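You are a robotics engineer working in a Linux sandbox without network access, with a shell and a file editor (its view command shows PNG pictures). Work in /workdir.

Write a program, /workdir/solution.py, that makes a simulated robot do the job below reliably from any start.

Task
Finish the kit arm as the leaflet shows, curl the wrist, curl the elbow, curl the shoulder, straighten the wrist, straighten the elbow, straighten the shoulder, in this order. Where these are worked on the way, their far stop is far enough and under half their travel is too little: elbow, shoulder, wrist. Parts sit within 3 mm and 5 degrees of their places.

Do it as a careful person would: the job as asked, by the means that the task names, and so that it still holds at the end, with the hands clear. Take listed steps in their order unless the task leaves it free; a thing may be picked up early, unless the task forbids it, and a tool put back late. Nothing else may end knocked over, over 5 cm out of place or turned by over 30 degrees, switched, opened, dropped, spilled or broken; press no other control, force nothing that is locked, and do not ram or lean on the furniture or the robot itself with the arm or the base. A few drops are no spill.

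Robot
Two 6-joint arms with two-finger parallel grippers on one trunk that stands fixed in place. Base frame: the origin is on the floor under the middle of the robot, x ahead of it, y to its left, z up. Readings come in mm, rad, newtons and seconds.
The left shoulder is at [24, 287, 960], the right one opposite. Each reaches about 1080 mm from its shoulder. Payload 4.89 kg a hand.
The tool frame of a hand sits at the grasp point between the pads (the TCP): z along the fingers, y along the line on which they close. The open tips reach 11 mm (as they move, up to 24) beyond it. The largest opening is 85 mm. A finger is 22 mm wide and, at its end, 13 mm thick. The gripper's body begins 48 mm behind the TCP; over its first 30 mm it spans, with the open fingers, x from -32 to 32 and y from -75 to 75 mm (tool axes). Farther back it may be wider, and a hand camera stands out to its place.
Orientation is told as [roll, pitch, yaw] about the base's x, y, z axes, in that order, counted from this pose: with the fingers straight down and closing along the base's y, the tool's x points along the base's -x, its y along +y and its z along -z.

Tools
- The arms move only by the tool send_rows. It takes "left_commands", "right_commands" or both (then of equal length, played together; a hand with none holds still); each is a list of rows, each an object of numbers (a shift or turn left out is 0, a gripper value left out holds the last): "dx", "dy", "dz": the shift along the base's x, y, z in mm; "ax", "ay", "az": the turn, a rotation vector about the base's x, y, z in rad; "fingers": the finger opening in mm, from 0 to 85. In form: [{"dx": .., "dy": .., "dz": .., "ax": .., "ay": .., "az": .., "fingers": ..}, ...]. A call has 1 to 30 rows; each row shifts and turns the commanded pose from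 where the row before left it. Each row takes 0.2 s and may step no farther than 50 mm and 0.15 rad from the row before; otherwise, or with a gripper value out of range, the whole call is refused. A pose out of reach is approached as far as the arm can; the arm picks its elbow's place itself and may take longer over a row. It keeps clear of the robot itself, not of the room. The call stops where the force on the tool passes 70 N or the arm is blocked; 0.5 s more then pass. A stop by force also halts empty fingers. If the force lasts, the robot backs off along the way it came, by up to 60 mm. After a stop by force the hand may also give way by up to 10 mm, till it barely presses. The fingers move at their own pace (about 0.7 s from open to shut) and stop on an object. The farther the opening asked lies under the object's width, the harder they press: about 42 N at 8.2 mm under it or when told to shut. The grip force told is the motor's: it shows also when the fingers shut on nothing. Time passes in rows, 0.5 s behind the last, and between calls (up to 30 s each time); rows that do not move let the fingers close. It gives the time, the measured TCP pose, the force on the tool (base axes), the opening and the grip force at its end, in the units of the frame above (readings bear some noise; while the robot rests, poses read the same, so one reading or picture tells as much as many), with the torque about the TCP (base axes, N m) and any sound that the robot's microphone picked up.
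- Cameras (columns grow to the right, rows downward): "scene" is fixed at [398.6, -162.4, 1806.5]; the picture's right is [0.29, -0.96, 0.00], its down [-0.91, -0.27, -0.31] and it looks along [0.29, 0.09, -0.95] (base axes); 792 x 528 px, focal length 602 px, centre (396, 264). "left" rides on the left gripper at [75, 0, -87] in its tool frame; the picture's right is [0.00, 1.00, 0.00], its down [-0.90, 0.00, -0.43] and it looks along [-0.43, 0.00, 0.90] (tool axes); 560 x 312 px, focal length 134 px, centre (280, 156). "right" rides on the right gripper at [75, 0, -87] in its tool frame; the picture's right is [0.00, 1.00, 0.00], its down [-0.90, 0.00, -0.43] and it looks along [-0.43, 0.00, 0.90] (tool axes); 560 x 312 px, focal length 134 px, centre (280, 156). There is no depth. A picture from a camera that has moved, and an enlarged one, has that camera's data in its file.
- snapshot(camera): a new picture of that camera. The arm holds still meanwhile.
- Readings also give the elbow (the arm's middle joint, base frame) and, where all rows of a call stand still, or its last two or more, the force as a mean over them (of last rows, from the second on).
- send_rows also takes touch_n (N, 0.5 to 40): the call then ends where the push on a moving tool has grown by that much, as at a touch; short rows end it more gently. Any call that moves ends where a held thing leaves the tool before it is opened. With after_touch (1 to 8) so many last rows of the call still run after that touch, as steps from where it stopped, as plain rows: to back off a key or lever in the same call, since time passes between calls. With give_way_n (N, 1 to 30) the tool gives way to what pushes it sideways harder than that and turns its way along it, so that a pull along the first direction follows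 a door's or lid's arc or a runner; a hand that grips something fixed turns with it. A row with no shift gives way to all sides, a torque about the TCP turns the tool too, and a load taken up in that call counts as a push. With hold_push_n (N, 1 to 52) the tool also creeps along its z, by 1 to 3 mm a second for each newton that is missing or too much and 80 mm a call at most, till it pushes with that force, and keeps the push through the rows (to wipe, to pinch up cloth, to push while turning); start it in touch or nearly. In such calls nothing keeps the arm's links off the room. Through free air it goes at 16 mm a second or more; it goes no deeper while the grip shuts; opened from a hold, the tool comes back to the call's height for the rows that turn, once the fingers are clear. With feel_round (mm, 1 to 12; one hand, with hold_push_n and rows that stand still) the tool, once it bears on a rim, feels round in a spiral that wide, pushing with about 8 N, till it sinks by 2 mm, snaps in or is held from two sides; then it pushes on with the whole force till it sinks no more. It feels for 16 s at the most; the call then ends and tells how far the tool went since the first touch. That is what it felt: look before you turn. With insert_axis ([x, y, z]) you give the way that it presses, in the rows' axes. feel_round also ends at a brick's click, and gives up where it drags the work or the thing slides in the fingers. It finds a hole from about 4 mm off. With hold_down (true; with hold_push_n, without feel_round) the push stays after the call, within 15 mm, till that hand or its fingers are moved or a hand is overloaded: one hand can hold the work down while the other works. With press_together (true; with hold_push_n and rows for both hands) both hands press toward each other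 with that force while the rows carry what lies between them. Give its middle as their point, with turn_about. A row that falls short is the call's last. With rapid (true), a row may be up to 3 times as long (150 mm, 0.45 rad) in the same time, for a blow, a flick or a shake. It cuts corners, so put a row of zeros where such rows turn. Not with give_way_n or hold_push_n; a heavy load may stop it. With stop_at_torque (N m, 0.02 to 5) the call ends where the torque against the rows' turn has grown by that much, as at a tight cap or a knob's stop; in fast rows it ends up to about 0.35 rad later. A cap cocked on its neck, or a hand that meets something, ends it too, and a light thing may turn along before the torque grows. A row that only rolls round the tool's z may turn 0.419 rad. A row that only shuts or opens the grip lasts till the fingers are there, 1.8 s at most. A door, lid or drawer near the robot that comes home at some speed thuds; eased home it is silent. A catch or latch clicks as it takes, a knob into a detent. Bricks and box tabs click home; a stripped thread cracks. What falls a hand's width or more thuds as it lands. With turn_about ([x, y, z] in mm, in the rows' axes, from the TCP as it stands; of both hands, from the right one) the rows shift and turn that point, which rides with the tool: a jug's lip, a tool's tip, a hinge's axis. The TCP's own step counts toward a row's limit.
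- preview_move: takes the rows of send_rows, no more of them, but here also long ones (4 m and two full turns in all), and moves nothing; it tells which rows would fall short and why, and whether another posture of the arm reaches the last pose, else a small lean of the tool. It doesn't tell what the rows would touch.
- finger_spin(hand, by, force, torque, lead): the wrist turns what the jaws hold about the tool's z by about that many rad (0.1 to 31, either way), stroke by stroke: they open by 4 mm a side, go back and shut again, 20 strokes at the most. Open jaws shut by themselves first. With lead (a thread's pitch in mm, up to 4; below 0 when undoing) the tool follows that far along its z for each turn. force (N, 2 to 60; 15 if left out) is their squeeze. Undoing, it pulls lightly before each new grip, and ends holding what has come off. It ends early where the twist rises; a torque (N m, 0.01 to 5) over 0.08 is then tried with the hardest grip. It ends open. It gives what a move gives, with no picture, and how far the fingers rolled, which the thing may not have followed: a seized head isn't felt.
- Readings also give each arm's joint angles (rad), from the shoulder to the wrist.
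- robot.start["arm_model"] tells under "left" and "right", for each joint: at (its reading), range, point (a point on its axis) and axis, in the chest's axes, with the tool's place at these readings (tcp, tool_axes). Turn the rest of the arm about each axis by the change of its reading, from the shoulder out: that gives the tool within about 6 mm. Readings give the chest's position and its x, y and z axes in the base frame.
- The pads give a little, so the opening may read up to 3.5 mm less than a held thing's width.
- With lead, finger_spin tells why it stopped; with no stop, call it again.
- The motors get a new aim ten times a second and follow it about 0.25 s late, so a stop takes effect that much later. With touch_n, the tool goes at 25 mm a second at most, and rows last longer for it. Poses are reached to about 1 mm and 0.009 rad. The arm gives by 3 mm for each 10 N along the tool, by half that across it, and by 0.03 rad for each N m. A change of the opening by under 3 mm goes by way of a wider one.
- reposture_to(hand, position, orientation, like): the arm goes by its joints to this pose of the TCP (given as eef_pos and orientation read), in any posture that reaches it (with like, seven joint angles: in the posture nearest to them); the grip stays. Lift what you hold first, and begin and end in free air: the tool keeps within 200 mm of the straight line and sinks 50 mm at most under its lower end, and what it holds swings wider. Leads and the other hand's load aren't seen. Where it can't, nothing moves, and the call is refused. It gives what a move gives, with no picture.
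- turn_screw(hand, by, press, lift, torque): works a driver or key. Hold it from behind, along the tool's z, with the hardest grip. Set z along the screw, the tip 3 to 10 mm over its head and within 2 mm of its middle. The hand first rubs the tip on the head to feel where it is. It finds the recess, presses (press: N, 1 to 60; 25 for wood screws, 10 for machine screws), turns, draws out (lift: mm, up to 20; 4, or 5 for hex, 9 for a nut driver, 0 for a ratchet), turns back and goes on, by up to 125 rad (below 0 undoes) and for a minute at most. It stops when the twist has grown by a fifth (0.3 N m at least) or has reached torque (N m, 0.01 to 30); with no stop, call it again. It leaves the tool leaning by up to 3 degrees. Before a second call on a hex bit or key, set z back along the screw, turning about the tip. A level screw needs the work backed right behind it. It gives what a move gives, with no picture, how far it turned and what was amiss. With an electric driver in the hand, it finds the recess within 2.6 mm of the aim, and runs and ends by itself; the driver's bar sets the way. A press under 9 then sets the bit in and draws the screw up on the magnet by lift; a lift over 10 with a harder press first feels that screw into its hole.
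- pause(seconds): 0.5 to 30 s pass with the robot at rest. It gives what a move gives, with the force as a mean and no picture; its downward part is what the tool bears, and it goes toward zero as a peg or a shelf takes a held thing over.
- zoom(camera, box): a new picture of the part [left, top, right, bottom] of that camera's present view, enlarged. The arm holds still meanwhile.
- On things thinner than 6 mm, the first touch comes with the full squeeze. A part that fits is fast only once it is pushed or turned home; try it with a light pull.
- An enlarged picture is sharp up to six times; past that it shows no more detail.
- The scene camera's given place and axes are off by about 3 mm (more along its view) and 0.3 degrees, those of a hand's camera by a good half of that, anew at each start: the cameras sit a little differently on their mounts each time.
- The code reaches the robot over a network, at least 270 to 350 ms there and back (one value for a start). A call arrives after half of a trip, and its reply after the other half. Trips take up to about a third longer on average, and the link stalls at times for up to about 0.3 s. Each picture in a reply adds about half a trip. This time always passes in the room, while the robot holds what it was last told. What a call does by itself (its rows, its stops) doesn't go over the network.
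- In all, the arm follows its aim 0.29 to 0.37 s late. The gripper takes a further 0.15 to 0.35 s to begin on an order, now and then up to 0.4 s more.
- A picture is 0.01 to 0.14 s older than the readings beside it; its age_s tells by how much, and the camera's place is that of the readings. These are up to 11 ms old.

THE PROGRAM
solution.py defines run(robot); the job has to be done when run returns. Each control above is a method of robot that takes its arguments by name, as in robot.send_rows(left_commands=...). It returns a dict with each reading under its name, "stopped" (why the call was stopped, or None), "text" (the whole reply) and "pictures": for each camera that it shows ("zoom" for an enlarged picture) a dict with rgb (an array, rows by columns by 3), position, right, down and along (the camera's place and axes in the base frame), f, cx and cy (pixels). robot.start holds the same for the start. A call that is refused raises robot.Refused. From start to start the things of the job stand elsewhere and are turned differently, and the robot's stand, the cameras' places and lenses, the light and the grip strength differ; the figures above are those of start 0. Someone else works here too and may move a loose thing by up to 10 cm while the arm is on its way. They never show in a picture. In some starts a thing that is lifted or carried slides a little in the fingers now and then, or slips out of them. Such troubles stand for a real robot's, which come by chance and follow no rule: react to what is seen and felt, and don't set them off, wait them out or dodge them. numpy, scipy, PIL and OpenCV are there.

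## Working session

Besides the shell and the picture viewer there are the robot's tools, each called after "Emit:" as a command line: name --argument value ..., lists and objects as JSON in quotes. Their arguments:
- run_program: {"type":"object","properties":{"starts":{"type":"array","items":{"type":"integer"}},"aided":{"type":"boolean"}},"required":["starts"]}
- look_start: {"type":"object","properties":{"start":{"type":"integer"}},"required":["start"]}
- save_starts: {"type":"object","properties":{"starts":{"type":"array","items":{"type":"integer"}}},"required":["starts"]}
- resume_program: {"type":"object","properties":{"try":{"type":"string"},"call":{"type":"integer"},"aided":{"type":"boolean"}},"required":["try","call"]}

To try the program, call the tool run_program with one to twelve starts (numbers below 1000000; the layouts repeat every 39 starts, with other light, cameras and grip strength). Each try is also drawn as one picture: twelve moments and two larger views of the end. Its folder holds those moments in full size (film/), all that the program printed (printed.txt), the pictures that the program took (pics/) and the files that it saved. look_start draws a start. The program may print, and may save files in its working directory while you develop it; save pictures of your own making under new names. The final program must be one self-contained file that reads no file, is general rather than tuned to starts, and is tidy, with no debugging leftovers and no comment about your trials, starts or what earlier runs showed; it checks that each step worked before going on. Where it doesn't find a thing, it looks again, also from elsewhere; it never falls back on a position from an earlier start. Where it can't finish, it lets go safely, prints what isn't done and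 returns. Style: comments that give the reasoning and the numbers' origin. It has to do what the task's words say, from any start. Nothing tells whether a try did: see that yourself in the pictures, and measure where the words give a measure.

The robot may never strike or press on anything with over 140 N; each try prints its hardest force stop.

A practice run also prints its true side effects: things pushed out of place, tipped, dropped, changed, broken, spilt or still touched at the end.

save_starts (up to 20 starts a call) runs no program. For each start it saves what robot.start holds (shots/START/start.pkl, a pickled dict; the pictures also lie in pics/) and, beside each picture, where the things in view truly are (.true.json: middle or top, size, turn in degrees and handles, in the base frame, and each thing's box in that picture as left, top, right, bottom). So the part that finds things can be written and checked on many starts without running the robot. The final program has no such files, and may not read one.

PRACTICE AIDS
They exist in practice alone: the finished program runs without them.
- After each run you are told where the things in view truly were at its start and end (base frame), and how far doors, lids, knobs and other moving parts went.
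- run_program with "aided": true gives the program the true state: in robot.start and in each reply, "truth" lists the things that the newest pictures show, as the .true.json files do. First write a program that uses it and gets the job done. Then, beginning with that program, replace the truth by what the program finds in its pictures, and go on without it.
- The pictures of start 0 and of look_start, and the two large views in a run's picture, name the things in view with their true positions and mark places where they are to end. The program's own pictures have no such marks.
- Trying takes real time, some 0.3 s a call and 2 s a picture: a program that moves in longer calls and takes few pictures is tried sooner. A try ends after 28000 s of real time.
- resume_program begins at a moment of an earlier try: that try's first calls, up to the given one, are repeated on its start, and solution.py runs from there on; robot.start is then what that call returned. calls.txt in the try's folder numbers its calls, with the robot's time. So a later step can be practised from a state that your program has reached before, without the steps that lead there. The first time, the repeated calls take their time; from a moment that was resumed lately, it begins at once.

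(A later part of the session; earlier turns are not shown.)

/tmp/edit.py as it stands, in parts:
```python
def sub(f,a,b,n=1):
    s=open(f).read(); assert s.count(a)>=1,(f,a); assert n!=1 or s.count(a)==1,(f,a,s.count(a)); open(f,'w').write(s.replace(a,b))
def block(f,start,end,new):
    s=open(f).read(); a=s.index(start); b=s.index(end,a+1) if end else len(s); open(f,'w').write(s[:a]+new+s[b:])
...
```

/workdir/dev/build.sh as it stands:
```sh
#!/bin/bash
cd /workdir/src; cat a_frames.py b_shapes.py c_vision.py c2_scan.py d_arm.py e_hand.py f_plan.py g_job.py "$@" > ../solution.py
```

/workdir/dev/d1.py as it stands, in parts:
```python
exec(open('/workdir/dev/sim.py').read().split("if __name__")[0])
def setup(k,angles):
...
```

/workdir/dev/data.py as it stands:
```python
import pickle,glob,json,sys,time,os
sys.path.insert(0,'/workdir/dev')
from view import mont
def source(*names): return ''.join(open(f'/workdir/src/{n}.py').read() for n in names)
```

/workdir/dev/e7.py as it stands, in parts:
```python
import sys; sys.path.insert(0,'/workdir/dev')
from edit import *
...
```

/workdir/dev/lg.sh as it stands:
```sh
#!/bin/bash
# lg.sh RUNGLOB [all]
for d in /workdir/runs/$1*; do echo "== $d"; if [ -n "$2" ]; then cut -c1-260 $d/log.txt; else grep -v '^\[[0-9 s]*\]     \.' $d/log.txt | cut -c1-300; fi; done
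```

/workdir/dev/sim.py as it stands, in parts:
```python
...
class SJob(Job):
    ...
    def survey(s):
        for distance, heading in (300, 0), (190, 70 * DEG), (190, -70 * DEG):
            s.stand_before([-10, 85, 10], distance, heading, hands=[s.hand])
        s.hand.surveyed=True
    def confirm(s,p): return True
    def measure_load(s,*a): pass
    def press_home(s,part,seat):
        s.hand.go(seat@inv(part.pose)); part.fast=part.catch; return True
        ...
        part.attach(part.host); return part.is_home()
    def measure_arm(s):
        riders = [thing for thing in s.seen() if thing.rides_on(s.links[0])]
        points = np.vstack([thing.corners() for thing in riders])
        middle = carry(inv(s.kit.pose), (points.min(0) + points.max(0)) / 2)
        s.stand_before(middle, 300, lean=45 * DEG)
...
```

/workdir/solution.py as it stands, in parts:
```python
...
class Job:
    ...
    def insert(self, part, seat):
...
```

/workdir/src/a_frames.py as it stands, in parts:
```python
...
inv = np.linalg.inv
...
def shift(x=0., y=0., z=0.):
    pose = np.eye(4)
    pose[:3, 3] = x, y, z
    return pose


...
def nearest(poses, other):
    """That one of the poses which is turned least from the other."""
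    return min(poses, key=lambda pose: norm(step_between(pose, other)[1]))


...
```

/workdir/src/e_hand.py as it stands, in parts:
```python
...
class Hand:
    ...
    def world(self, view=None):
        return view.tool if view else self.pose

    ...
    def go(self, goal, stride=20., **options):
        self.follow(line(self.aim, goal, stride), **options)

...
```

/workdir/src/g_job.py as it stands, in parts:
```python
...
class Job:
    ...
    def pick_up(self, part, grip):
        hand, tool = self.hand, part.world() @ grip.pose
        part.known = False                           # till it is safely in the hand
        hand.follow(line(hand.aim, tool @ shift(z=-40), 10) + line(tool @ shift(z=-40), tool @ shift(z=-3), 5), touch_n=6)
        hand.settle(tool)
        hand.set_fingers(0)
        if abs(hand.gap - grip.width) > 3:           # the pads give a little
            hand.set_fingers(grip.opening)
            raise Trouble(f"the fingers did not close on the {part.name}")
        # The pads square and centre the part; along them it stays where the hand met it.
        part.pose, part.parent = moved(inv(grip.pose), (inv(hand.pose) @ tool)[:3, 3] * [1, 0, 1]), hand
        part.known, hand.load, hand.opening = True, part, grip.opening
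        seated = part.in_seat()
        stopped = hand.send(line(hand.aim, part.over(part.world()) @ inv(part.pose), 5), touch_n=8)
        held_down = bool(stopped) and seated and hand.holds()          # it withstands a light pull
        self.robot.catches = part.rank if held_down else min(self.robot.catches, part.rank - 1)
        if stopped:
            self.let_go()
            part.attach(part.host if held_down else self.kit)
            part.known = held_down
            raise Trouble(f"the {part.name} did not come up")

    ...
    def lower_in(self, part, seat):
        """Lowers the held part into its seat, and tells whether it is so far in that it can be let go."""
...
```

```bash
cd /workdir; cat dev/edit.py; cat > dev/e8.py <<'EOF'
import sys; sys.path.insert(0,'/workdir/dev')
from edit import *
sub(G,"""        self.robot.catches = part.rank if held_down else min(self.robot.catches, part.rank - 1)
""","""        if part.rank:
            self.robot.catches = part.rank if held_down else min(self.robot.catches, part.rank - 1)
""")
EOF
python dev/e8.py; dev/build.sh; python -m pyflakes solution.py 2>&1 | head; python -m py_compile solution.py; awk 'length>125{print FILENAME": "FNR": "length}' src/[a-g]*.py; wc solution.py
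```

```text
def sub(f,a,b,n=1):
    s=open(f).read(); assert s.count(a)>=1,(f,a); assert n!=1 or s.count(a)==1,(f,a,s.count(a)); open(f,'w').write(s.replace(a,b))
def block(f,start,end,new):
    s=open(f).read(); a=s.index(start); b=s.index(end,a+1) if end else len(s); open(f,'w').write(s[:a]+new+s[b:])
A='/workdir/src/a_frames.py'; B='/workdir/src/b_shapes.py'; C='/workdir/src/c_vision.py'; S='/workdir/src/c2_scan.py'; D='/workdir/src/d_arm.py'
H='/workdir/src/e_hand.py'; G='/workdir/src/g_job.py'; P='/workdir/src/f_plan.py'; T='/workdir/src/t_dev.py'
python3.13: No module named pyflakes
src/c_vision.py: 10: 126
 1640 11305 87148 solution.py
```

```bash
cd /workdir; python - <<'EOF'
import sys; sys.path.insert(0,'/workdir/dev')
from edit import *
F='/workdir/dev/sim.py'
sub(F,"s.hand.surveyed=True","s.hand.kit_pose=s.kit.pose")
block(F,"    def press_home","    def measure_arm","""    def lower_in(s,part,seat):
        s.hand.go(seat@shift(z=max(0,-part.spare))@inv(part.pose)); s.robot.catches=max(s.robot.catches,part.rank); return True
    def check_seat(s,part,cam):
        part.pose, part.parent = nearest(part.seats, inv(part.host.world()) @ part.world()), part.host; part.known=True; return True
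""")
EOF
ls shots | tr '\n' ' '; timeout 550 python dev/sim.py "[4,10,15]"
```

```text
0 1 10 11 12 13 14 15 16 17 18 19 2 3 39 4 40 41 42 43 44 45 46 47 48 5 6 7 8 9 == 4 [819.0, -112.0, 827.0] [0.71, -0.71, 0.0]
   battery:l w37 t[10, 10] h12/0 REGRIP; battery:l w68 t[30, 30] h4/7; servo board:l w60 t[10, 10] h5/0; receiver:l w36 t[10, 10] h7/4; claw servo:r w12 t[0, 0] h9/0; claw:r w19 t[0, 0] h12/0; wr:l w30 50; el:l w19 80; sh:l w26 30; wr:r w22 0; el:r w33 0; sh:r w26 0
   robot 345s calls 126 cpu 13
== 10 [508.0, 50.0, 827.0] [1.0, 0.0, 0.0]
   battery:l w37 t[0, 0] h9/0; servo board:l w46 t[0, 0] h7/0; receiver:l w16 t[0, 0] h5/0; claw servo:r w12 t[0, 0] h9/0; claw:r w19 t[0, 0] h12/0; wr:r w30 44; wr:r w22 50; el:r w33 80; sh:r w45 30; wr:r w22 0; el:r w33 0; sh:l w26 0
   robot 322s calls 121 cpu 15
== 15 [708.0, -50.0, 827.0] [1.0, 0.0, 0.0]
   battery:l w37 t[0, 0] h5/0; servo board:l w60 t[20, 20] h5/-0; receiver:r w36 t[20, 20] h5/6; claw servo:r w12 t[0, 0] h9/0; claw:r w19 t[0, 0] h12/0; wr:r w30 50; el:r w19 80; sh:r w26 30; wr:r w22 0; el:r w33 0; sh:r w26 0
   robot 292s calls 114 cpu 12
```

```bash
cd /workdir; dev/build.sh t_dev.py; python -m py_compile solution.py; du -sh runs; df -h /workdir | tail -1
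```

```text
1.5G	runs
/dev/vda        252G  3.0G   79G   4% /
```

Emit:
run_program --starts '[0,3,4,7,10,12,15,18]' --aided true

```text
start 0: the program ran to its end; ended at 592 s after 266 calls; force stops 0; side effects: none; picture: runs/018_start0/film.png
truly, at the start (base frame, mm): green battery pack middle [650.0, -1.0, 751.0], turned -94.0 degrees; black servo board middle [730.0, 170.0, 751.0], turned -177.0 degrees; red receiver stick middle [682.0, -90.0, 750.0], turned 164.0 degrees; purple claw servo middle [633.0, -192.0, 758.0], turned 113.0 degrees; white claw middle [710.0, 16.0, 768.0], turned -79.0 degrees; wrist middle [808.0, -50.0, 997.0], turned to 0.0 degrees (shut 0.0, open 50.0); elbow middle [808.0, -50.0, 948.0], turned to 0.0 degrees (shut 0.0, open 80.0); shoulder middle [808.0, -50.0, 872.0], turned to 0.0 degrees (shut 0.0, open 30.0)
truly, at the end (base frame, mm): green battery pack middle [848.0, 55.0, 757.0], turned -89.0 degrees; black servo board middle [773.0, 55.0, 763.0], turned -90.0 degrees; red receiver stick middle [773.0, 49.0, 775.0], turned -90.0 degrees; purple claw servo middle [808.0, -53.0, 1015.0], turned -90.0 degrees; white claw middle [808.0, -54.0, 1043.0], turned 90.0 degrees; wrist middle [808.0, -52.0, 997.0], turned to 1.1 degrees (shut 0.0, open 50.0); elbow middle [808.0, -51.0, 948.0], turned to 0.1 degrees (shut 0.0, open 80.0); shoulder middle [808.0, -50.0, 872.0], turned to 0.6 degrees (shut 0.0, open 30.0)
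truly, parts that move: wrist turns from 0 (shut) to 50 (open) degrees: 0 at the start, 0 to 50 on the way, 1.1 at the end; elbow turns from 0 (shut) to 80 (open) degrees: 0 at the start, 0 to 80 on the way, 0.1 at the end; shoulder turns from 0 (shut) to 30 (open) degrees: 0 at the start, 0 to 30 on the way, 0.6 at the end
done

start 3: the program ran to its end; ended at 480 s after 229 calls; force stops 0; side effects: none; picture: runs/018_start3/film.png
truly, at the start (base frame, mm): green battery pack middle [521.0, 86.0, 751.0], turned 161.0 degrees; black servo board middle [619.0, 150.0, 751.0], turned -140.0 degrees; red receiver stick middle [687.0, 288.0, 750.0], turned 43.0 degrees; purple claw servo middle [538.0, 154.0, 758.0], turned 96.0 degrees; white claw middle [542.0, -42.0, 769.0], turned 175.0 degrees; wrist middle [677.0, 30.0, 997.0], turned to 0.0 degrees (shut 0.0, open 50.0); elbow middle [677.0, 30.0, 948.0], turned to 0.0 degrees (shut 0.0, open 80.0); shoulder middle [677.0, 30.0, 872.0], turned to 0.0 degrees (shut 0.0, open 30.0)
truly, at the end (base frame, mm): green battery pack middle [780.0, 76.0, 757.0], turned -135.0 degrees; black servo board middle [727.0, 129.0, 763.0], turned -135.0 degrees; red receiver stick middle [723.0, 125.0, 774.0], turned 45.0 degrees; purple claw servo middle [675.0, 27.0, 1015.0], turned 45.0 degrees; white claw middle [674.0, 26.0, 1043.0], turned 45.0 degrees; wrist middle [675.0, 27.0, 997.0], turned to 0.9 degrees (shut 0.0, open 50.0); elbow middle [677.0, 29.0, 948.0], turned to 2.0 degrees (shut 0.0, open 80.0); shoulder middle [677.0, 30.0, 872.0], turned to 0.0 degrees (shut 0.0, open 30.0)
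truly, parts that move: wrist turns from 0 (shut) to 50 (open) degrees: 0 at the start, 0 to 50 on the way, 0.9 at the end; elbow turns from 0 (shut) to 80 (open) degrees: 0 at the start, 0 to 80 on the way, 2 at the end; shoulder turns from 0 (shut) to 30 (open) degrees: 0 at the start, 0 to 30 on the way, 0 at the end
done

start 4: the program ran to its end; ended at 598 s after 290 calls; force stops 0; side effects: none; picture: runs/018_start4/film.png
truly, at the start (base frame, mm): green battery pack middle [912.0, 84.0, 751.0], turned -20.0 degrees; black servo board middle [691.0, -53.0, 751.0], turned 63.0 degrees; red receiver stick middle [857.0, 165.0, 750.0], turned -94.0 degrees; purple claw servo middle [734.0, 8.0, 758.0], turned 129.0 degrees; white claw middle [737.0, -196.0, 769.0], turned 167.0 degrees; wrist middle [819.0, -112.0, 997.0], turned to 0.0 degrees (shut 0.0, open 50.0); elbow middle [819.0, -112.0, 948.0], turned to 0.0 degrees (shut 0.0, open 80.0); shoulder middle [819.0, -112.0, 872.0], turned to 0.0 degrees (shut 0.0, open 30.0)
truly, at the end (base frame, mm): green battery pack middle [922.0, -66.0, 757.0], turned -135.0 degrees; black servo board middle [868.0, -13.0, 763.0], turned -135.0 degrees; red receiver stick middle [864.0, -17.0, 774.0], turned -135.0 degrees; purple claw servo middle [818.0, -112.0, 1015.0], turned -135.0 degrees; white claw middle [818.0, -113.0, 1043.0], turned -135.0 degrees; wrist middle [819.0, -112.0, 997.0], turned to 1.1 degrees (shut 0.0, open 50.0); elbow middle [819.0, -112.0, 948.0], turned to 0.1 degrees (shut 0.0, open 80.0); shoulder middle [819.0, -112.0, 872.0], turned to -0.0 degrees (shut 0.0, open 30.0)
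truly, parts that move: wrist turns from 0 (shut) to 50 (open) degrees: 0 at the start, 0 to 50 on the way, 1.1 at the end; elbow turns from 0 (shut) to 80 (open) degrees: 0 at the start, 0 to 80 on the way, 0.1 at the end; shoulder turns from 0 (shut) to 30 (open) degrees: 0 at the start, 0 to 30 on the way, -0 at the end
done

start 7: the program ran to its end; ended at 496 s after 233 calls; force stops 0; side effects: none; picture: runs/018_start7/film.png
truly, at the start (base frame, mm): green battery pack middle [653.0, 132.0, 751.0], turned -140.0 degrees; black servo board middle [713.0, 68.0, 751.0], turned 52.0 degrees; red receiver stick middle [521.0, -110.0, 750.0], turned -66.0 degrees; purple claw servo middle [495.0, -38.0, 758.0], turned 68.0 degrees; white claw middle [577.0, -72.0, 768.0], turned 22.0 degrees; wrist middle [748.0, -41.0, 997.0], turned to 0.0 degrees (shut 0.0, open 50.0); elbow middle [748.0, -41.0, 948.0], turned to 0.0 degrees (shut 0.0, open 80.0); shoulder middle [748.0, -41.0, 872.0], turned to 0.0 degrees (shut 0.0, open 30.0)
truly, at the end (base frame, mm): green battery pack middle [851.0, 4.0, 757.0], turned 45.0 degrees; black servo board middle [798.0, 58.0, 763.0], turned -135.0 degrees; red receiver stick middle [793.0, 54.0, 775.0], turned -135.0 degrees; purple claw servo middle [745.0, -44.0, 1015.0], turned 45.0 degrees; white claw middle [745.0, -45.0, 1043.0], turned 44.0 degrees; wrist middle [746.0, -43.0, 997.0], turned to 1.1 degrees (shut 0.0, open 50.0); elbow middle [747.0, -43.0, 948.0], turned to 0.1 degrees (shut 0.0, open 80.0); shoulder middle [748.0, -42.0, 872.0], turned to 0.9 degrees (shut 0.0, open 30.0)
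truly, parts that move: wrist turns from 0 (shut) to 50 (open) degrees: 0 at the start, 0 to 50 on the way, 1.1 at the end; elbow turns from 0 (shut) to 80 (open) degrees: 0 at the start, 0 to 80 on the way, 0.1 at the end; shoulder turns from 0 (shut) to 30 (open) degrees: 0 at the start, 0 to 30 on the way, 0.9 at the end
done

start 10: the program ran to its end; ended at 757 s after 344 calls; force stops 0; side effects: none; picture: runs/018_start10/film.png
truly, at the start (base frame, mm): green battery pack middle [388.0, 43.0, 751.0], turned -108.0 degrees; black servo board middle [356.0, 197.0, 751.0], turned 15.0 degrees; red receiver stick middle [355.0, -109.0, 750.0], turned 175.0 degrees; purple claw servo middle [535.0, -87.0, 759.0], turned -14.0 degrees; white claw middle [405.0, -152.0, 768.0], turned -142.0 degrees; wrist middle [508.0, 50.0, 997.0], turned to 0.0 degrees (shut 0.0, open 50.0); elbow middle [508.0, 50.0, 948.0], turned to 0.0 degrees (shut 0.0, open 80.0); shoulder middle [508.0, 50.0, 872.0], turned to 0.0 degrees (shut 0.0, open 30.0)
truly, at the end (base frame, mm): green battery pack middle [548.0, 155.0, 757.0], turned -90.0 degrees; black servo board middle [473.0, 155.0, 763.0], turned -90.0 degrees; red receiver stick middle [473.0, 149.0, 774.0], turned 90.0 degrees; purple claw servo middle [508.0, 47.0, 1015.0], turned 90.0 degrees; white claw middle [508.0, 46.0, 1043.0], turned -90.0 degrees; wrist middle [508.0, 48.0, 997.0], turned to 1.1 degrees (shut 0.0, open 50.0); elbow middle [508.0, 49.0, 948.0], turned to 0.1 degrees (shut 0.0, open 80.0); shoulder middle [508.0, 50.0, 872.0], turned to 0.6 degrees (shut 0.0, open 30.0)
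truly, parts that move: wrist turns from 0 (shut) to 50 (open) degrees: 0 at the start, 0 to 50 on the way, 1.1 at the end; elbow turns from 0 (shut) to 80 (open) degrees: 0 at the start, 0 to 80 on the way, 0.1 at the end; shoulder turns from 0 (shut) to 30 (open) degrees: 0 at the start, 0 to 29.1 on the way, 0.6 at the end
the left hand was stopped: stopped in row 16 (left hand): the held thing left the tool; the commanded pose is now the measured one
the left hand was stopped: stopped in row 10 (left hand): the held thing left the tool; the commanded pose is now the measured one
done

start 12: the program ran to its end; ended at 684 s after 315 calls; force stops 0; side effects: none; picture: runs/018_start12/film.png
truly, at the start (base frame, mm): green battery pack middle [517.0, 83.0, 751.0], turned -150.0 degrees; black servo board middle [508.0, 194.0, 751.0], turned 120.0 degrees; red receiver stick middle [483.0, -47.0, 750.0], turned 65.0 degrees; purple claw servo middle [619.0, -159.0, 759.0], turned 32.0 degrees; white claw middle [534.0, -43.0, 768.0], turned -27.0 degrees; wrist middle [658.0, 0.0, 997.0], turned to 0.0 degrees (shut 0.0, open 50.0); elbow middle [658.0, 0.0, 948.0], turned to 0.0 degrees (shut 0.0, open 80.0); shoulder middle [658.0, 0.0, 872.0], turned to 0.0 degrees (shut 0.0, open 30.0); flanged rod bearing middle [563.0, 291.0, 760.0], turned -90.0 degrees; black bump stop middle [503.0, 291.0, 750.0], turned -90.0 degrees; flanged rod bearing middle [563.0, 353.0, 760.0], turned -90.0 degrees; black bump stop middle [503.0, 353.0, 750.0], turned -90.0 degrees
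truly, at the end (base frame, mm): green battery pack middle [697.0, 104.0, 757.0], turned -90.0 degrees; black servo board middle [623.0, 105.0, 763.0], turned -90.0 degrees; red receiver stick middle [623.0, 99.0, 775.0], turned 90.0 degrees; purple claw servo middle [658.0, -2.0, 1015.0], turned -90.0 degrees; white claw middle [658.0, -3.0, 1043.0], turned -90.0 degrees; wrist middle [658.0, -1.0, 997.0], turned to 0.9 degrees (shut 0.0, open 50.0); elbow middle [658.0, 0.0, 948.0], turned to 0.7 degrees (shut 0.0, open 80.0); shoulder middle [658.0, 0.0, 872.0], turned to 0.0 degrees (shut 0.0, open 30.0)
truly, parts that move: wrist turns from 0 (shut) to 50 (open) degrees: 0 at the start, 0 to 50 on the way, 0.9 at the end; elbow turns from 0 (shut) to 80 (open) degrees: 0 at the start, 0 to 79.9 on the way, 0.7 at the end; shoulder turns from 0 (shut) to 30 (open) degrees: 0 at the start, 0 to 30 on the way, 0 at the end
the left hand was stopped: stopped in row 1 (left hand): the held thing left the tool; the commanded pose is now the measured one
there is no way to grip the battery
the left hand was stopped: stopped in row 15 (left hand): the held thing left the tool; the commanded pose is now the measured one
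done

start 15: the program ran to its end; ended at 508 s after 248 calls; force stops 0; side effects: none; picture: runs/018_start15/film.png
truly, at the start (base frame, mm): green battery pack middle [580.0, -48.0, 751.0], turned 165.0 degrees; black servo board middle [594.0, 179.0, 751.0], turned -3.0 degrees; red receiver stick middle [656.0, 157.0, 750.0], turned -90.0 degrees; purple claw servo middle [608.0, -252.0, 758.0], turned 97.0 degrees; white claw middle [558.0, -119.0, 768.0], turned -62.0 degrees; wrist middle [708.0, -50.0, 997.0], turned to 0.0 degrees (shut 0.0, open 50.0); elbow middle [708.0, -50.0, 948.0], turned to 0.0 degrees (shut 0.0, open 80.0); shoulder middle [708.0, -50.0, 872.0], turned to 0.0 degrees (shut 0.0, open 30.0); flanged rod bearing middle [613.0, 241.0, 760.0], turned -90.0 degrees; black bump stop middle [553.0, 241.0, 750.0], turned -90.0 degrees; flanged rod bearing middle [613.0, 303.0, 760.0], turned -90.0 degrees; black bump stop middle [553.0, 303.0, 750.0], turned -90.0 degrees
truly, at the end (base frame, mm): green battery pack middle [748.0, 55.0, 757.0], turned 90.0 degrees; black servo board middle [673.0, 55.0, 763.0], turned -90.0 degrees; red receiver stick middle [673.0, 49.0, 774.0], turned -90.0 degrees; purple claw servo middle [708.0, -51.0, 1015.0], turned 90.0 degrees; white claw middle [708.0, -51.0, 1043.0], turned 90.0 degrees; wrist middle [708.0, -50.0, 997.0], turned to 1.1 degrees (shut 0.0, open 50.0); elbow middle [708.0, -50.0, 948.0], turned to 0.1 degrees (shut 0.0, open 80.0); shoulder middle [708.0, -50.0, 872.0], turned to 0.0 degrees (shut 0.0, open 30.0)
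truly, parts that move: wrist turns from 0 (shut) to 50 (open) degrees: 0 at the start, 0 to 50 on the way, 1.1 at the end; elbow turns from 0 (shut) to 80 (open) degrees: 0 at the start, 0 to 80 on the way, 0.1 at the end; shoulder turns from 0 (shut) to 30 (open) degrees: 0 at the start, 0 to 30 on the way, 0 at the end
done

start 18: the program ran to its end; ended at 467 s after 219 calls; force stops 0; side effects: none; picture: runs/018_start18/film.png
truly, at the start (base frame, mm): green battery pack middle [476.0, 25.0, 751.0], turned 17.0 degrees; black servo board middle [653.0, 167.0, 751.0], turned -129.0 degrees; red receiver stick middle [540.0, 123.0, 750.0], turned -32.0 degrees; purple claw servo middle [488.0, -105.0, 759.0], turned 0.0 degrees; white claw middle [393.0, -76.0, 768.0], turned -108.0 degrees; wrist middle [607.0, -41.0, 997.0], turned to 0.0 degrees (shut 0.0, open 50.0); elbow middle [607.0, -41.0, 948.0], turned to 0.0 degrees (shut 0.0, open 80.0); shoulder middle [607.0, -41.0, 872.0], turned to 0.0 degrees (shut 0.0, open 30.0)
truly, at the end (base frame, mm): green battery pack middle [709.0, 5.0, 757.0], turned -135.0 degrees; black servo board middle [656.0, 58.0, 763.0], turned -135.0 degrees; red receiver stick middle [652.0, 54.0, 775.0], turned -135.0 degrees; purple claw servo middle [606.0, -42.0, 1015.0], turned 46.0 degrees; white claw middle [606.0, -42.0, 1043.0], turned 46.0 degrees; wrist middle [606.0, -42.0, 997.0], turned to 0.9 degrees (shut 0.0, open 50.0); elbow middle [606.0, -41.0, 948.0], turned to 0.1 degrees (shut 0.0, open 80.0); shoulder middle [607.0, -41.0, 872.0], turned to 0.1 degrees (shut 0.0, open 30.0)
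truly, parts that move: wrist turns from 0 (shut) to 50 (open) degrees: 0 at the start, 0 to 50 on the way, 0.9 at the end; elbow turns from 0 (shut) to 80 (open) degrees: 0 at the start, 0 to 80 on the way, 0.1 at the end; shoulder turns from 0 (shut) to 30 (open) degrees: 0 at the start, 0 to 30 on the way, 0.1 at the end
done
```

```bash
cd /workdir; dev/lg.sh 018_start12 | grep -v 'search\|free_hand' | cut -c1-230; dev/lg.sh 018_start10 | grep -v 'search\|free_hand' | cut -c1-230 | head -70
```

```text
== /workdir/runs/018_start12
[5 6s] find_kit ->  kit 662.8 7.2 750.1 | 0.0 -0.0 0.2 true [658.0, 0.0, 827.0] cam [ 75.6   0.1 -87.9] share 0.27 ov0-2 cpu 4
[12 6s] take_stock ->  battery True err [4.1 6.6 8.6] yaw -0.2 tilt 0/0; servo board True err [3.9 6.9 8.5] yaw -0.2 tilt 0/0; receiver True err [4.9 6.2 7.7] yaw 0.7 tilt 0/0; claw servo True err [6.4 6.9 6.8] yaw -1.1 tilt 0/0; 
[12 6s] plan battery ->  left w37/49 t[0, 0] h9.0/0  cpu 0
[21 47s] survey ->  kit 658.3 -0.0 741.5 | 0.0 -0.0 0.1 true [658.0, 0.0, 827.0] cam [ 77.8  -1.  -91.3] share 0.82 ov9-14 cpu 6
[21 47s] plan battery ->  left w37/49 t[0, 0] h9.0/0  cpu 0
[23 53s] confirm battery ->  True err [-0.7 -0.3  0.2] yaw -0.2 tilt 0/0 share 0.05 ov15-15 cpu 1
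[28 66s] pick_up battery ->  gap 37.0  cpu 0
[31 71s] measure_load battery ->  moved 0.1 0.0 -0.3 | -0.1 -0.3 -0.4 err [-0.2 -0.8  0. ] yaw -0.4 tilt 1/1 angles 0.0/0.0 0.0/0.0 0.0/0.0 kit 658.2 -0.1 741.5 | 0.0 -0.0 0.0 share 0.83 ov16-16 cpu 0
[33 76s] PRINT the left hand was stopped: stopped in row 1 (left hand): the held thing left the tool; the commanded pose is now the measured one
[40 90s] inspect battery ->  True err [ 1.8 11.7  7.3] yaw 0.5 tilt 138/0 col 0.94 share 0.30 ov17-18 cpu 8
[40 90s] locate battery ->  err [ 1.8 11.7  7.3] yaw 0.5 tilt 138/0 share 0.30 ov17-18 cpu 8
[40 90s] plan battery -> FAIL Trouble('there is no way to grip the battery')   cpu 4
[40 90s] PRINT there is no way to grip the battery
[44 108s] inspect battery ->  True err [0.7 1.1 2.4] yaw 2.3 tilt 8/0 col 0.82 share 0.32 ov19-20 cpu 8
[44 108s] locate battery ->  err [0.7 1.1 2.4] yaw 2.3 tilt 8/0 share 0.32 ov19-20 cpu 8
[46 118s] check_seat battery left ->  True at 0.4 -0.2 -0.3 | -0.8 0.5 0.3 err [0.2 0.8 0.2] yaw 0.4 tilt 1/0 ev 0.71 share 0.85 ov21-21 cpu 0
[56 134s] check_seat battery left ->  True at 0.5 0.0 -0.2 | 0.8 0.4 0.1 err [1.  0.7 0.3] yaw 0.2 tilt 1/0 ev 0.65 share 0.82 ov22-22 cpu 0
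[56 134s] push_home battery ->  catches 0  cpu 1
[56 134s] plan servo board ->  left w46/58 t[10, 10] h5.0/-0  cpu 0
[58 140s] confirm servo board ->  True err [-0.2  0.4 -0.1] yaw -0.3 tilt 0/0 share 0.16 ov23-23 cpu 1
[62 153s] pick_up servo board ->  gap 46.0  cpu 0
[63 156s] PRINT the left hand was stopped: stopped in row 15 (left hand): the held thing left the tool; the commanded pose is now the measured one
[79 164s] changed_areas ->  [[701.0, -19.0], [568.0, 356.0], [515.0, 79.0], [505.0, 355.0], [505.0, 293.0], [747.0, 358.0], [486.0, -44.0], [688.0, 296.0], [747.0, 295.0], [625.0, 294.0], [625.0, 357.0], [686.0, 359.0]] share 0.16
[83 188s] inspect servo board ->  False err [12.3 -6.  67.3] yaw -51.6 tilt 9/0 col 0.00 share 0.04 ov30-31 cpu 12
[92 216s] inspect servo board ->  True err [0.4 0.9 0.4] yaw 0.4 tilt 0/0 col 0.91 share 0.14 ov32-33 cpu 13
[92 216s] locate servo board ->  err [0.4 0.9 0.4] yaw 0.4 tilt 0/0 share 0.14 ov24-33 cpu 39
[92 216s] plan servo board ->  left w46/58 t[10, 10] h7.0/0  cpu 0
[94 232s] confirm servo board ->  True err [0.2 0.7 0.3] yaw 0.6 tilt 0/0 share 0.11 ov34-34 cpu 1
[102 249s] pick_up servo board ->  gap 46.2  cpu 0
[105 257s] measure_load servo board ->  moved 0.1 0.0 -1.5 | -0.0 -2.8 0.1 err [-0.   0.4  0. ] yaw 0.6 tilt 3/3 angles 0.0/0.0 0.0/0.0 0.0/0.0 kit 658.3 -0.2 741.5 | 0.0 -0.0 0.1 share 0.74 ov35-35 cpu 0
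[114 271s] lower_in servo board ->  True at -0.4 -0.1 -0.1 | -0.0 0.3 -0.1 catches 1  cpu 0
[117 275s] check_seat servo board left ->  True at 0.0 0.0 0.0 | 0.0 0.0 0.0 err [-0.   0.2 -0. ] yaw 0.0 tilt 0/0 ev 0.74 share 0.76 ov36-36 cpu 0
[117 275s] plan receiver ->  left w16/28 t[0, 0] h5.0/0  cpu 0
[119 280s] confirm receiver ->  True err [-0.4 -1.  -1.2] yaw 0.4 tilt 0/0 share 0.11 ov37-37 cpu 1
[125 294s] pick_up receiver ->  gap 16.0  cpu 0
[128 299s] measure_load receiver ->  moved -0.5 0.0 -0.1 | 0.1 -0.1 0.0 err [ 0.1 -0.6  0. ] yaw 0.4 tilt 0/0 angles 0.0/0.0 0.0/0.0 0.0/0.0 kit 658.3 -0.6 741.5 | 0.0 -0.0 0.0 share 0.80 ov38-38 cpu 0
[138 314s] lower_in receiver ->  True at 0.2 -0.2 0.3 | -0.3 0.1 -0.1 catches 2  cpu 0
[141 318s] check_seat receiver left ->  True at 0.0 0.0 0.0 | 0.0 0.0 0.0 err [ 0.3  0.1 -1.2] yaw 0.0 tilt 0/0 ev 0.58 share 0.63 ov39-39 cpu 0
[141 318s] plan claw servo ->  right w12/24 t[0, 0] h9.0/0  cpu 1
[151 344s] survey ->  kit 657.8 0.2 741.7 | 0.0 -0.0 0.1 true [658.0, 0.0, 827.0] cam [ 74.9  -0.8 -86.1] share 0.76 ov40-45 cpu 6
[153 352s] confirm claw servo ->  True err [ 0.9  0.6 -1.7] yaw 0.1 tilt 0/0 share 0.20 ov46-46 cpu 0
[158 364s] pick_up claw servo ->  gap 12.0  cpu 0
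[161 375s] measure_load claw servo ->  moved -0.3 0.1 -0.1 | 0.1 0.3 -0.0 err [ 0.2 -1.  -1.7] yaw 0.2 tilt 0/0 angles 0.1/0.0 0.2/0.0 -0.4/0.0 kit 658.0 0.4 741.7 | 0.0 -0.0 0.1 share 0.68 ov47-47 cpu 0
[173 392s] lower_in claw servo ->  False at -1.8 0.6 8.2 | 0.4 0.5 0.1 catches 2  cpu 0
[175 394s] measure_load claw servo ->  moved -0.4 0.1 -0.1 | 0.2 0.5 -0.0 err [ 0.1 -1.4 -1.6] yaw 0.2 tilt 0/1 angles 0.2/0.0 0.0/0.0 -0.4/-0.0 kit 657.7 0.4 741.7 | 0.0 -0.0 0.1 share 0.69 ov48-48 cpu 0
[184 408s] lower_in claw servo ->  False at -2.0 -0.1 8.2 | 0.1 0.2 0.1 catches 2  cpu 0
[186 410s] measure_load claw servo ->  moved -0.4 0.1 -0.2 | 0.2 0.6 0.0 err [-0.3 -1.9 -2.2] yaw 0.2 tilt 0/1 angles 0.3/0.0 0.2/0.0 -0.7/-0.0 kit 657.8 0.4 741.7 | 0.0 -0.0 0.1 share 0.66 ov49-49 cpu 0
[198 429s] lower_in claw servo ->  True at 1.1 0.1 -1.7 | 0.1 0.8 -0.4 catches 3  cpu 0
[201 433s] check_seat claw servo right ->  True at 0.0 0.0 0.0 | 0.0 0.0 0.0 err [ 0.  -0.5 -0.2] yaw 0.1 tilt 0/0 ev 0.51 share 0.73 ov50-50 cpu 0
[201 433s] plan claw ->  right w19/31 t[0, 0] h12.0/0  cpu 0
[203 439s] confirm claw ->  True err [ 0.6 -0.1 -0.7] yaw 0.0 tilt 0/0 share 0.15 ov51-51 cpu 1
[211 456s] pick_up claw ->  gap 19.0  cpu 0
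[213 461s] measure_load claw ->  moved 0.0 0.1 0.1 | 0.1 0.8 0.1 err [-0.1 -1.2 -0.9] yaw 0.4 tilt 1/0 angles -0.0/0.1 0.5/0.0 -0.1/0.0 kit 657.9 0.1 741.7 | 0.0 -0.0 0.1 share 0.75 ov52-52 cpu 0
[225 480s] lower_in claw ->  True at 0.4 -0.1 -0.1 | 0.1 -0.1 -0.1 catches 4  cpu 0
[228 484s] check_seat claw right ->  True at 0.0 0.0 0.0 | 0.0 0.0 0.0 err [-0.1 -0.5 -0.3] yaw 0.1 tilt 1/0 ev 0.41 share 0.60 ov53-53 cpu 0
[230 491s] check_seat battery right ->  True at 0.6 -0.6 -0.1 | -0.4 0.1 0.1 err [0.3 0.3 0.5] yaw 0.1 tilt 0/0 ev 0.73 share 0.84 ov54-54 cpu 0
[231 491s] check_seat servo board right ->  True at 0.0 0.0 0.0 | 0.0 0.0 0.0 err [-0.1 -0.2  0.1] yaw 0.1 tilt 0/0 ev 0.69 share 0.73 ov55-55 cpu 0
[232 491s] check_seat receiver right ->  True at 0.0 0.0 0.0 | 0.0 0.0 0.0 err [-0.2 -0.2 -1.1] yaw 0.1 tilt 0/0 ev 0.51 share 0.55 ov56-56 cpu 0
[235 496s] measure_arm ->  angles 0.2/0.1 -0.2/0.0 -0.0/0.0 share 0.79 ov57-58 cpu 2
[236 496s] check_seat claw right ->  True at 0.0 0.0 0.0 | 0.0 0.0 0.0 err [ 1.2 -0.  -0.3] yaw 0.3 tilt 0/0 ev 0.62 share 0.65 ov59-59 cpu 0
[236 496s] check_parts ->  True  cpu 4
[236 496s]   bend plan wrist right w30 to 50 z=[ 1.  0. -0.]
[244 520s] swing wrist ->  angles 0.2/0.0 -0.1/2.6 50.0/50.0  cpu 1
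[247 523s] measure_arm ->  angles -0.2/0.0 3.3/2.6 49.2/50.0 share 0.76 ov60-61 cpu 2
[247 523s]   bend plan elbow right w19 to 80 z=[ 0.87  0.   -0.5 ]
[258 551s] swing elbow ->  angles -0.2/0.8 80.0/79.6 49.2/50.0  cpu 1
[261 554s] measure_arm ->  angles 0.5/0.8 79.4/79.6 50.3/50.0 share 0.55 ov62-63 cpu 2
[261 554s]   bend plan shoulder right w26 to 30 z=[ 0.94  0.   -0.34]
[269 577s] swing shoulder ->  angles 30.0/30.0 79.4/79.9 50.3/50.0  cpu 0
[272 579s] measure_arm ->  angles 29.8/30.0 79.5/79.9 50.5/50.0 share 0.65 ov64-65 cpu 2
[272 579s]   bend plan wrist right w22 to 0 z=[-0.   -0.94  0.34]
[281 606s] swing wrist ->  angles 29.8/30.0 79.5/79.6 0.0/0.0  cpu 1
[284 611s] measure_arm ->  angles 29.9/30.0 79.3/79.6 0.2/0.0 share 0.68 ov66-67 cpu 2
[284 611s]   bend plan elbow right w33 to 0 z=[-0.   -0.87 -0.5 ]
[293 639s] swing elbow ->  angles 29.9/29.7 0.0/0.6 0.2/0.7  cpu 1
[296 643s] measure_arm ->  angles 29.6/29.7 0.7/0.6 0.8/0.7 share 0.60 ov68-69 cpu 2
[296 643s]   bend plan shoulder right w26 to 0 z=[ 0.94  0.   -0.34]
[303 664s] swing shoulder ->  angles 0.0/0.0 0.7/0.7 0.8/0.9  cpu 0
[306 666s] measure_arm ->  angles 0.0/0.0 0.6/0.7 0.9/0.9 share 0.77 ov70-71 cpu 2
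[308 672s] check_seat battery right ->  True at 0.6 -0.5 -0.1 | -0.4 0.2 0.1 err [0.4 0.6 0.6] yaw 0.2 tilt 0/0 ev 0.76 share 0.82 ov72-72 cpu 0
[309 672s] check_seat servo board right ->  True at 0.0 0.0 0.0 | 0.0 0.0 0.0 err [-0.1  0.   0.1] yaw 0.1 tilt 0/0 ev 0.78 share 0.82 ov73-73 cpu 0
[310 672s] check_seat receiver right ->  True at 0.0 0.0 0.0 | 0.0 0.0 0.0 err [-0.1  0.  -1.1] yaw 0.1 tilt 0/0 ev 0.47 share 0.53 ov74-74 cpu 0
[313 677s] measure_arm ->  angles 0.1/0.0 0.7/0.7 0.9/0.9 share 0.79 ov75-76 cpu 2
[314 677s] check_seat claw right ->  True at 0.0 0.0 0.0 | 0.0 0.0 0.0 err [ 2.2  0.3 -0.4] yaw 0.2 tilt 2/2 ev 0.60 share 0.62 ov77-77 cpu 0
[314 677s] check_parts ->  True  cpu 3
[315 684s] PRINT done
[315 684s] real 780 cpu 127
== /workdir/runs/018_start10
[5 6s] find_kit ->  kit 507.4 58.5 742.7 | 0.0 -0.0 0.1 true [508.0, 50.0, 827.0] cam [ 75.1  -0.9 -87.7] share 0.21 ov0-2 cpu 5
[12 6s] take_stock ->  battery True err [-0.7  8.6  1.3] yaw -0.0 tilt 0/0; servo board True err [-0.7  8.4  1.1] yaw -0.1 tilt 0/0; receiver True err [-0.3  8.7  0.3] yaw 0.5 tilt 0/0; claw servo True err [-0.1  8.3 -0.6] yaw -0.
[12 6s] plan battery ->  left w37/49 t[0, 0] h9.0/0  cpu 0
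[21 46s] survey ->  kit 508.0 49.8 741.9 | 0.0 -0.0 0.0 true [508.0, 50.0, 827.0] cam [ 74.6   0.2 -86.9] share 0.74 ov9-14 cpu 6
[21 46s] plan battery ->  left w37/49 t[0, 0] h9.0/0  cpu 0
[23 53s] confirm battery ->  True err [-0.3 -0.3  0.7] yaw 0.0 tilt 0/0 share 0.08 ov15-15 cpu 1
[29 67s] pick_up battery ->  gap 36.8  cpu 0
[32 74s] measure_load battery ->  moved 0.2 -0.1 -0.7 | -0.3 -0.5 -0.5 err [-0.2 -0.2 -0.6] yaw -0.6 tilt 1/0 angles 0.0/0.0 0.0/0.0 0.0/0.0 kit 508.2 50.0 741.9 | 0.0 -0.0 -0.0 share 0.72 ov16-16 cpu 0
[41 86s] lower_in battery ->  True at 0.2 0.1 1.9 | -0.1 0.1 -0.0 catches 0  cpu 0
[44 90s] check_seat battery left ->  True at -0.5 0.3 -0.1 | -0.0 0.4 0.3 err [0.5 0.2 0.8] yaw 0.3 tilt 0/0 ev 0.55 share 0.76 ov17-17 cpu 0
[44 90s] plan servo board ->  left w46/58 t[0, 0] h7.0/0  cpu 0
[46 95s] confirm servo board ->  True err [-0.1 -0.5  0.3] yaw -0.1 tilt 0/0 share 0.06 ov18-18 cpu 1
[51 107s] pick_up servo board ->  gap 46.1  cpu 0
[52 111s] PRINT the left hand was stopped: stopped in row 16 (left hand): the held thing left the tool; the commanded pose is now the measured one
[70 118s] changed_areas ->  [[531.0, 38.0], [416.0, 406.0], [386.0, 43.0], [354.0, 194.0], [353.0, 404.0], [353.0, 342.0], [406.0, -147.0], [595.0, 404.0], [356.0, -103.0], [534.0, 343.0], [473.0, 405.0], [473.0, 343.0], [593.0, 3
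[74 146s] inspect servo board ->  False err [ 20.4 -10.7  54.4] yaw 0.4 tilt 0/21 col 0.00 share 0.10 ov25-26 cpu 12
[83 173s] inspect servo board ->  True err [ 0.4 -0.1  0.6] yaw -0.4 tilt 21/21 col 0.99 share 0.17 ov27-28 cpu 13
[83 173s] locate servo board ->  err [ 0.4 -0.1  0.6] yaw -0.4 tilt 21/21 share 0.17 ov19-28 cpu 41
[83 173s] plan servo board ->  left w46/58 t[21, 0] h5.0/0  cpu 0
[85 191s] confirm servo board ->  True err [ 0.1 -0.4 -0. ] yaw -0.6 tilt 21/21 share 0.13 ov29-29 cpu 1
[91 206s] pick_up servo board ->  gap 46.1  cpu 0
[94 210s] measure_load servo board ->  moved -0.1 -0.0 -0.4 | -0.2 0.4 -0.0 err [ 0.5 -0.3 -0.2] yaw 0.1 tilt 1/1 angles 0.0/0.0 0.0/0.0 0.0/0.0 kit 508.0 49.7 741.9 | -0.0 -0.0 0.0 share 0.60 ov30-30 cpu 0
[104 224s] lower_in servo board ->  True at 0.4 -0.1 -0.8 | -0.2 0.0 0.1 catches 1  cpu 0
[107 228s] check_seat servo board left ->  True at 0.0 0.0 0.0 | 0.0 0.0 0.0 err [-0.3  0.   0.4] yaw 0.0 tilt 0/0 ev 0.58 share 0.59 ov31-31 cpu 0
[107 228s] plan receiver ->  left w16/28 t[0, 0] h5.0/0  cpu 0
[109 234s] confirm receiver ->  True err [ 0.9  0.2 -0.5] yaw 0.5 tilt 0/0 share 0.08 ov32-32 cpu 1
[114 246s] pick_up receiver ->  gap 15.7  cpu 0
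[115 249s] PRINT the left hand was stopped: stopped in row 10 (left hand): the held thing left the tool; the commanded pose is now the measured one
[134 259s] changed_areas ->  [[568.0, 42.0], [502.0, -195.0], [497.0, 287.0], [415.0, 406.0], [386.0, 43.0], [354.0, 194.0], [353.0, 404.0], [353.0, 341.0], [406.0, -147.0], [595.0, 404.0], [376.0, -30.0], [354.0, -108.0], [534.0,
[138 280s] inspect receiver ->  True err [-0.  -0.1  1.3] yaw 0.1 tilt 1/0 col 0.40 share 0.35 ov39-40 cpu 7
[138 280s] locate receiver ->  err [-0.  -0.1  1.3] yaw 0.1 tilt 1/0 share 0.35 ov33-40 cpu 12
[138 280s] plan receiver ->  left w16/28 t[1, 0] h5.0/-0  cpu 0
[140 290s] confirm receiver ->  True err [-0.3  0.   1.1] yaw -0.1 tilt 1/0 share 0.12 ov41-41 cpu 1
[145 303s] pick_up receiver ->  gap 15.9  cpu 0
[148 308s] measure_load receiver ->  moved -0.3 0.0 -1.3 | -0.2 -0.3 -0.1 err [ 0.2 -0.1  0.2] yaw 0.3 tilt 0/1 angles 0.0/0.0 0.0/0.0 0.0/0.0 kit 508.0 49.7 741.9 | -0.0 -0.0 -0.0 share 0.64 ov42-42 cpu 0
[159 324s] lower_in receiver ->  True at 0.0 0.1 0.7 | -0.0 -0.1 0.3 catches 2  cpu 0
[162 328s] check_seat receiver left ->  True at 0.0 0.0 0.0 | 0.0 0.0 0.0 err [-0.2 -0.5  0.2] yaw 0.1 tilt 0/1 ev 0.69 share 0.72 ov43-43 cpu 0
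[162 328s] plan claw servo ->  right w12/24 t[0, 0] h9.0/0  cpu 1
[172 353s] survey ->  kit 508.1 50.0 741.5 | -0.0 -0.0 0.1 true [508.0, 50.0, 827.0] cam [ 75.8   0.4 -89.9] share 0.75 ov44-49 cpu 6
[175 368s] confirm claw servo ->  True err [-0.8 -0.4 -1.9] yaw -0.2 tilt 0/0 share 0.25 ov50-50 cpu 0
[180 380s] pick_up claw servo ->  gap 12.1  cpu 0
[183 394s] measure_load claw servo ->  moved 0.0 -0.0 -0.5 | 0.0 0.2 0.0 err [-0.4 -1.6 -1.9] yaw 0.3 tilt 0/0 angles -0.1/0.0 0.4/0.0 -0.4/0.0 kit 508.0 49.8 741.5 | -0.0 -0.0 0.3 share 0.66 ov51-51 cpu 0
[190 405s] lower_in claw servo ->  True at 1.2 0.2 -1.8 | 0.0 -0.2 -0.0 catches 3  cpu 0
[193 409s] check_seat claw servo right ->  True at 0.0 0.0 0.0 | 0.0 0.0 0.0 err [ 0.2 -0.1 -0.4] yaw 0.3 tilt 0/0 ev 0.49 share 0.71 ov52-52 cpu 0
[193 409s] plan claw ->  right w19/31 t[0, 0] h12.0/0  cpu 0
[195 416s] confirm claw ->  True err [ 0.4  0.5 -0.9] yaw 0.1 tilt 0/0 share 0.15 ov53-53 cpu 1
[200 428s] pick_up claw ->  gap 19.2  cpu 0
[202 433s] measure_load claw ->  moved 0.1 0.0 0.5 | -0.1 -0.3 -0.1 err [-0.1  1.1  0.2] yaw 0.3 tilt 0/0 angles -0.3/-0.0 0.4/-0.0 0.0/-0.0 kit 507.9 50.1 741.5 | -0.0 -0.0 0.3 share 0.66 ov54-54 cpu 1
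[211 448s] lower_in claw ->  True at 0.2 0.1 0.2 | -0.1 0.1 0.0 catches 4  cpu 0
[214 452s] check_seat claw right ->  True at 0.0 0.0 0.0 | 0.0 0.0 0.0 err [-0.5  0.8 -0.5] yaw 0.4 tilt 0/0 ev 0.39 share 0.62 ov55-55 cpu 1
[216 459s] check_seat battery right ->  True at -0.3 1.0 -0.2 | 0.8 -0.0 0.2 err [0.9 0.5 0.3] yaw 0.4 tilt 1/0 ev 0.65 share 0.74 ov56-56 cpu 0
[217 459s] check_seat servo board right ->  True at 0.0 0.0 0.0 | 0.0 0.0 0.0 err [ 0.1  0.  -0.1] yaw 0.2 tilt 0/0 ev 0.63 share 0.69 ov57-57 cpu 0
[218 459s] check_seat receiver right ->  True at 0.0 0.0 0.0 | 0.0 0.0 0.0 err [ 0.1  0.  -0.3] yaw 0.2 tilt 0/1 ev 0.38 share 0.44 ov58-58 cpu 0
[221 464s] measure_arm ->  angles -0.1/0.0 0.3/0.1 0.2/0.3 share 0.72 ov59-60 cpu 2
[222 464s] check_seat claw right ->  True at 0.0 0.0 0.0 | 0.0 0.0 0.0 err [ 1.7  0.7 -0.5] yaw 0.4 tilt 0/0 ev 0.59 share 0.62 ov61-61 cpu 0
[222 464s] check_parts ->  True  cpu 4
[222 464s]   bend plan wrist right w30 to 44 z=[ 0.94  0.   -0.34]
[233 489s] swing wrist ->  angles -0.0/0.0 0.2/0.1 43.8/43.5  cpu 1
[236 492s] measure_arm ->  angles -0.2/0.0 0.6/0.1 42.5/43.5 share 0.73 ov62-63 cpu 2
[236 492s]   bend plan wrist right w22 to 50 z=[-0.   -0.98 -0.17]
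[247 517s] swing wrist ->  angles -0.2/0.0 0.6/0.4 50.0/50.0  cpu 0
[250 522s] measure_arm ->  angles -0.2/0.0 0.9/0.4 49.3/50.0 share 0.74 ov64-65 cpu 2
[250 522s]   bend plan elbow right w33 to 80 z=[-0.   -0.64 -0.77]
[258 549s] swing elbow ->  angles -0.2/1.7 80.0/76.5 49.3/50.0  cpu 1
[261 552s] measure_arm ->  angles 1.8/1.7 75.9/76.5 50.7/50.0 share 0.57 ov66-67 cpu 2
[261 552s]   bend plan elbow right w33 to 80 z=[-0.   -0.64 -0.77]
[268 573s] swing elbow ->  angles 1.8/1.8 80.0/80.0 50.7/50.0  cpu 0
[271 577s] measure_arm ->  angles 1.8/1.8 79.4/80.0 50.6/50.0 share 0.57 ov68-69 cpu 2
[271 577s]   bend plan shoulder right w45 to 30 z=[-0.   -0.64 -0.77]
```

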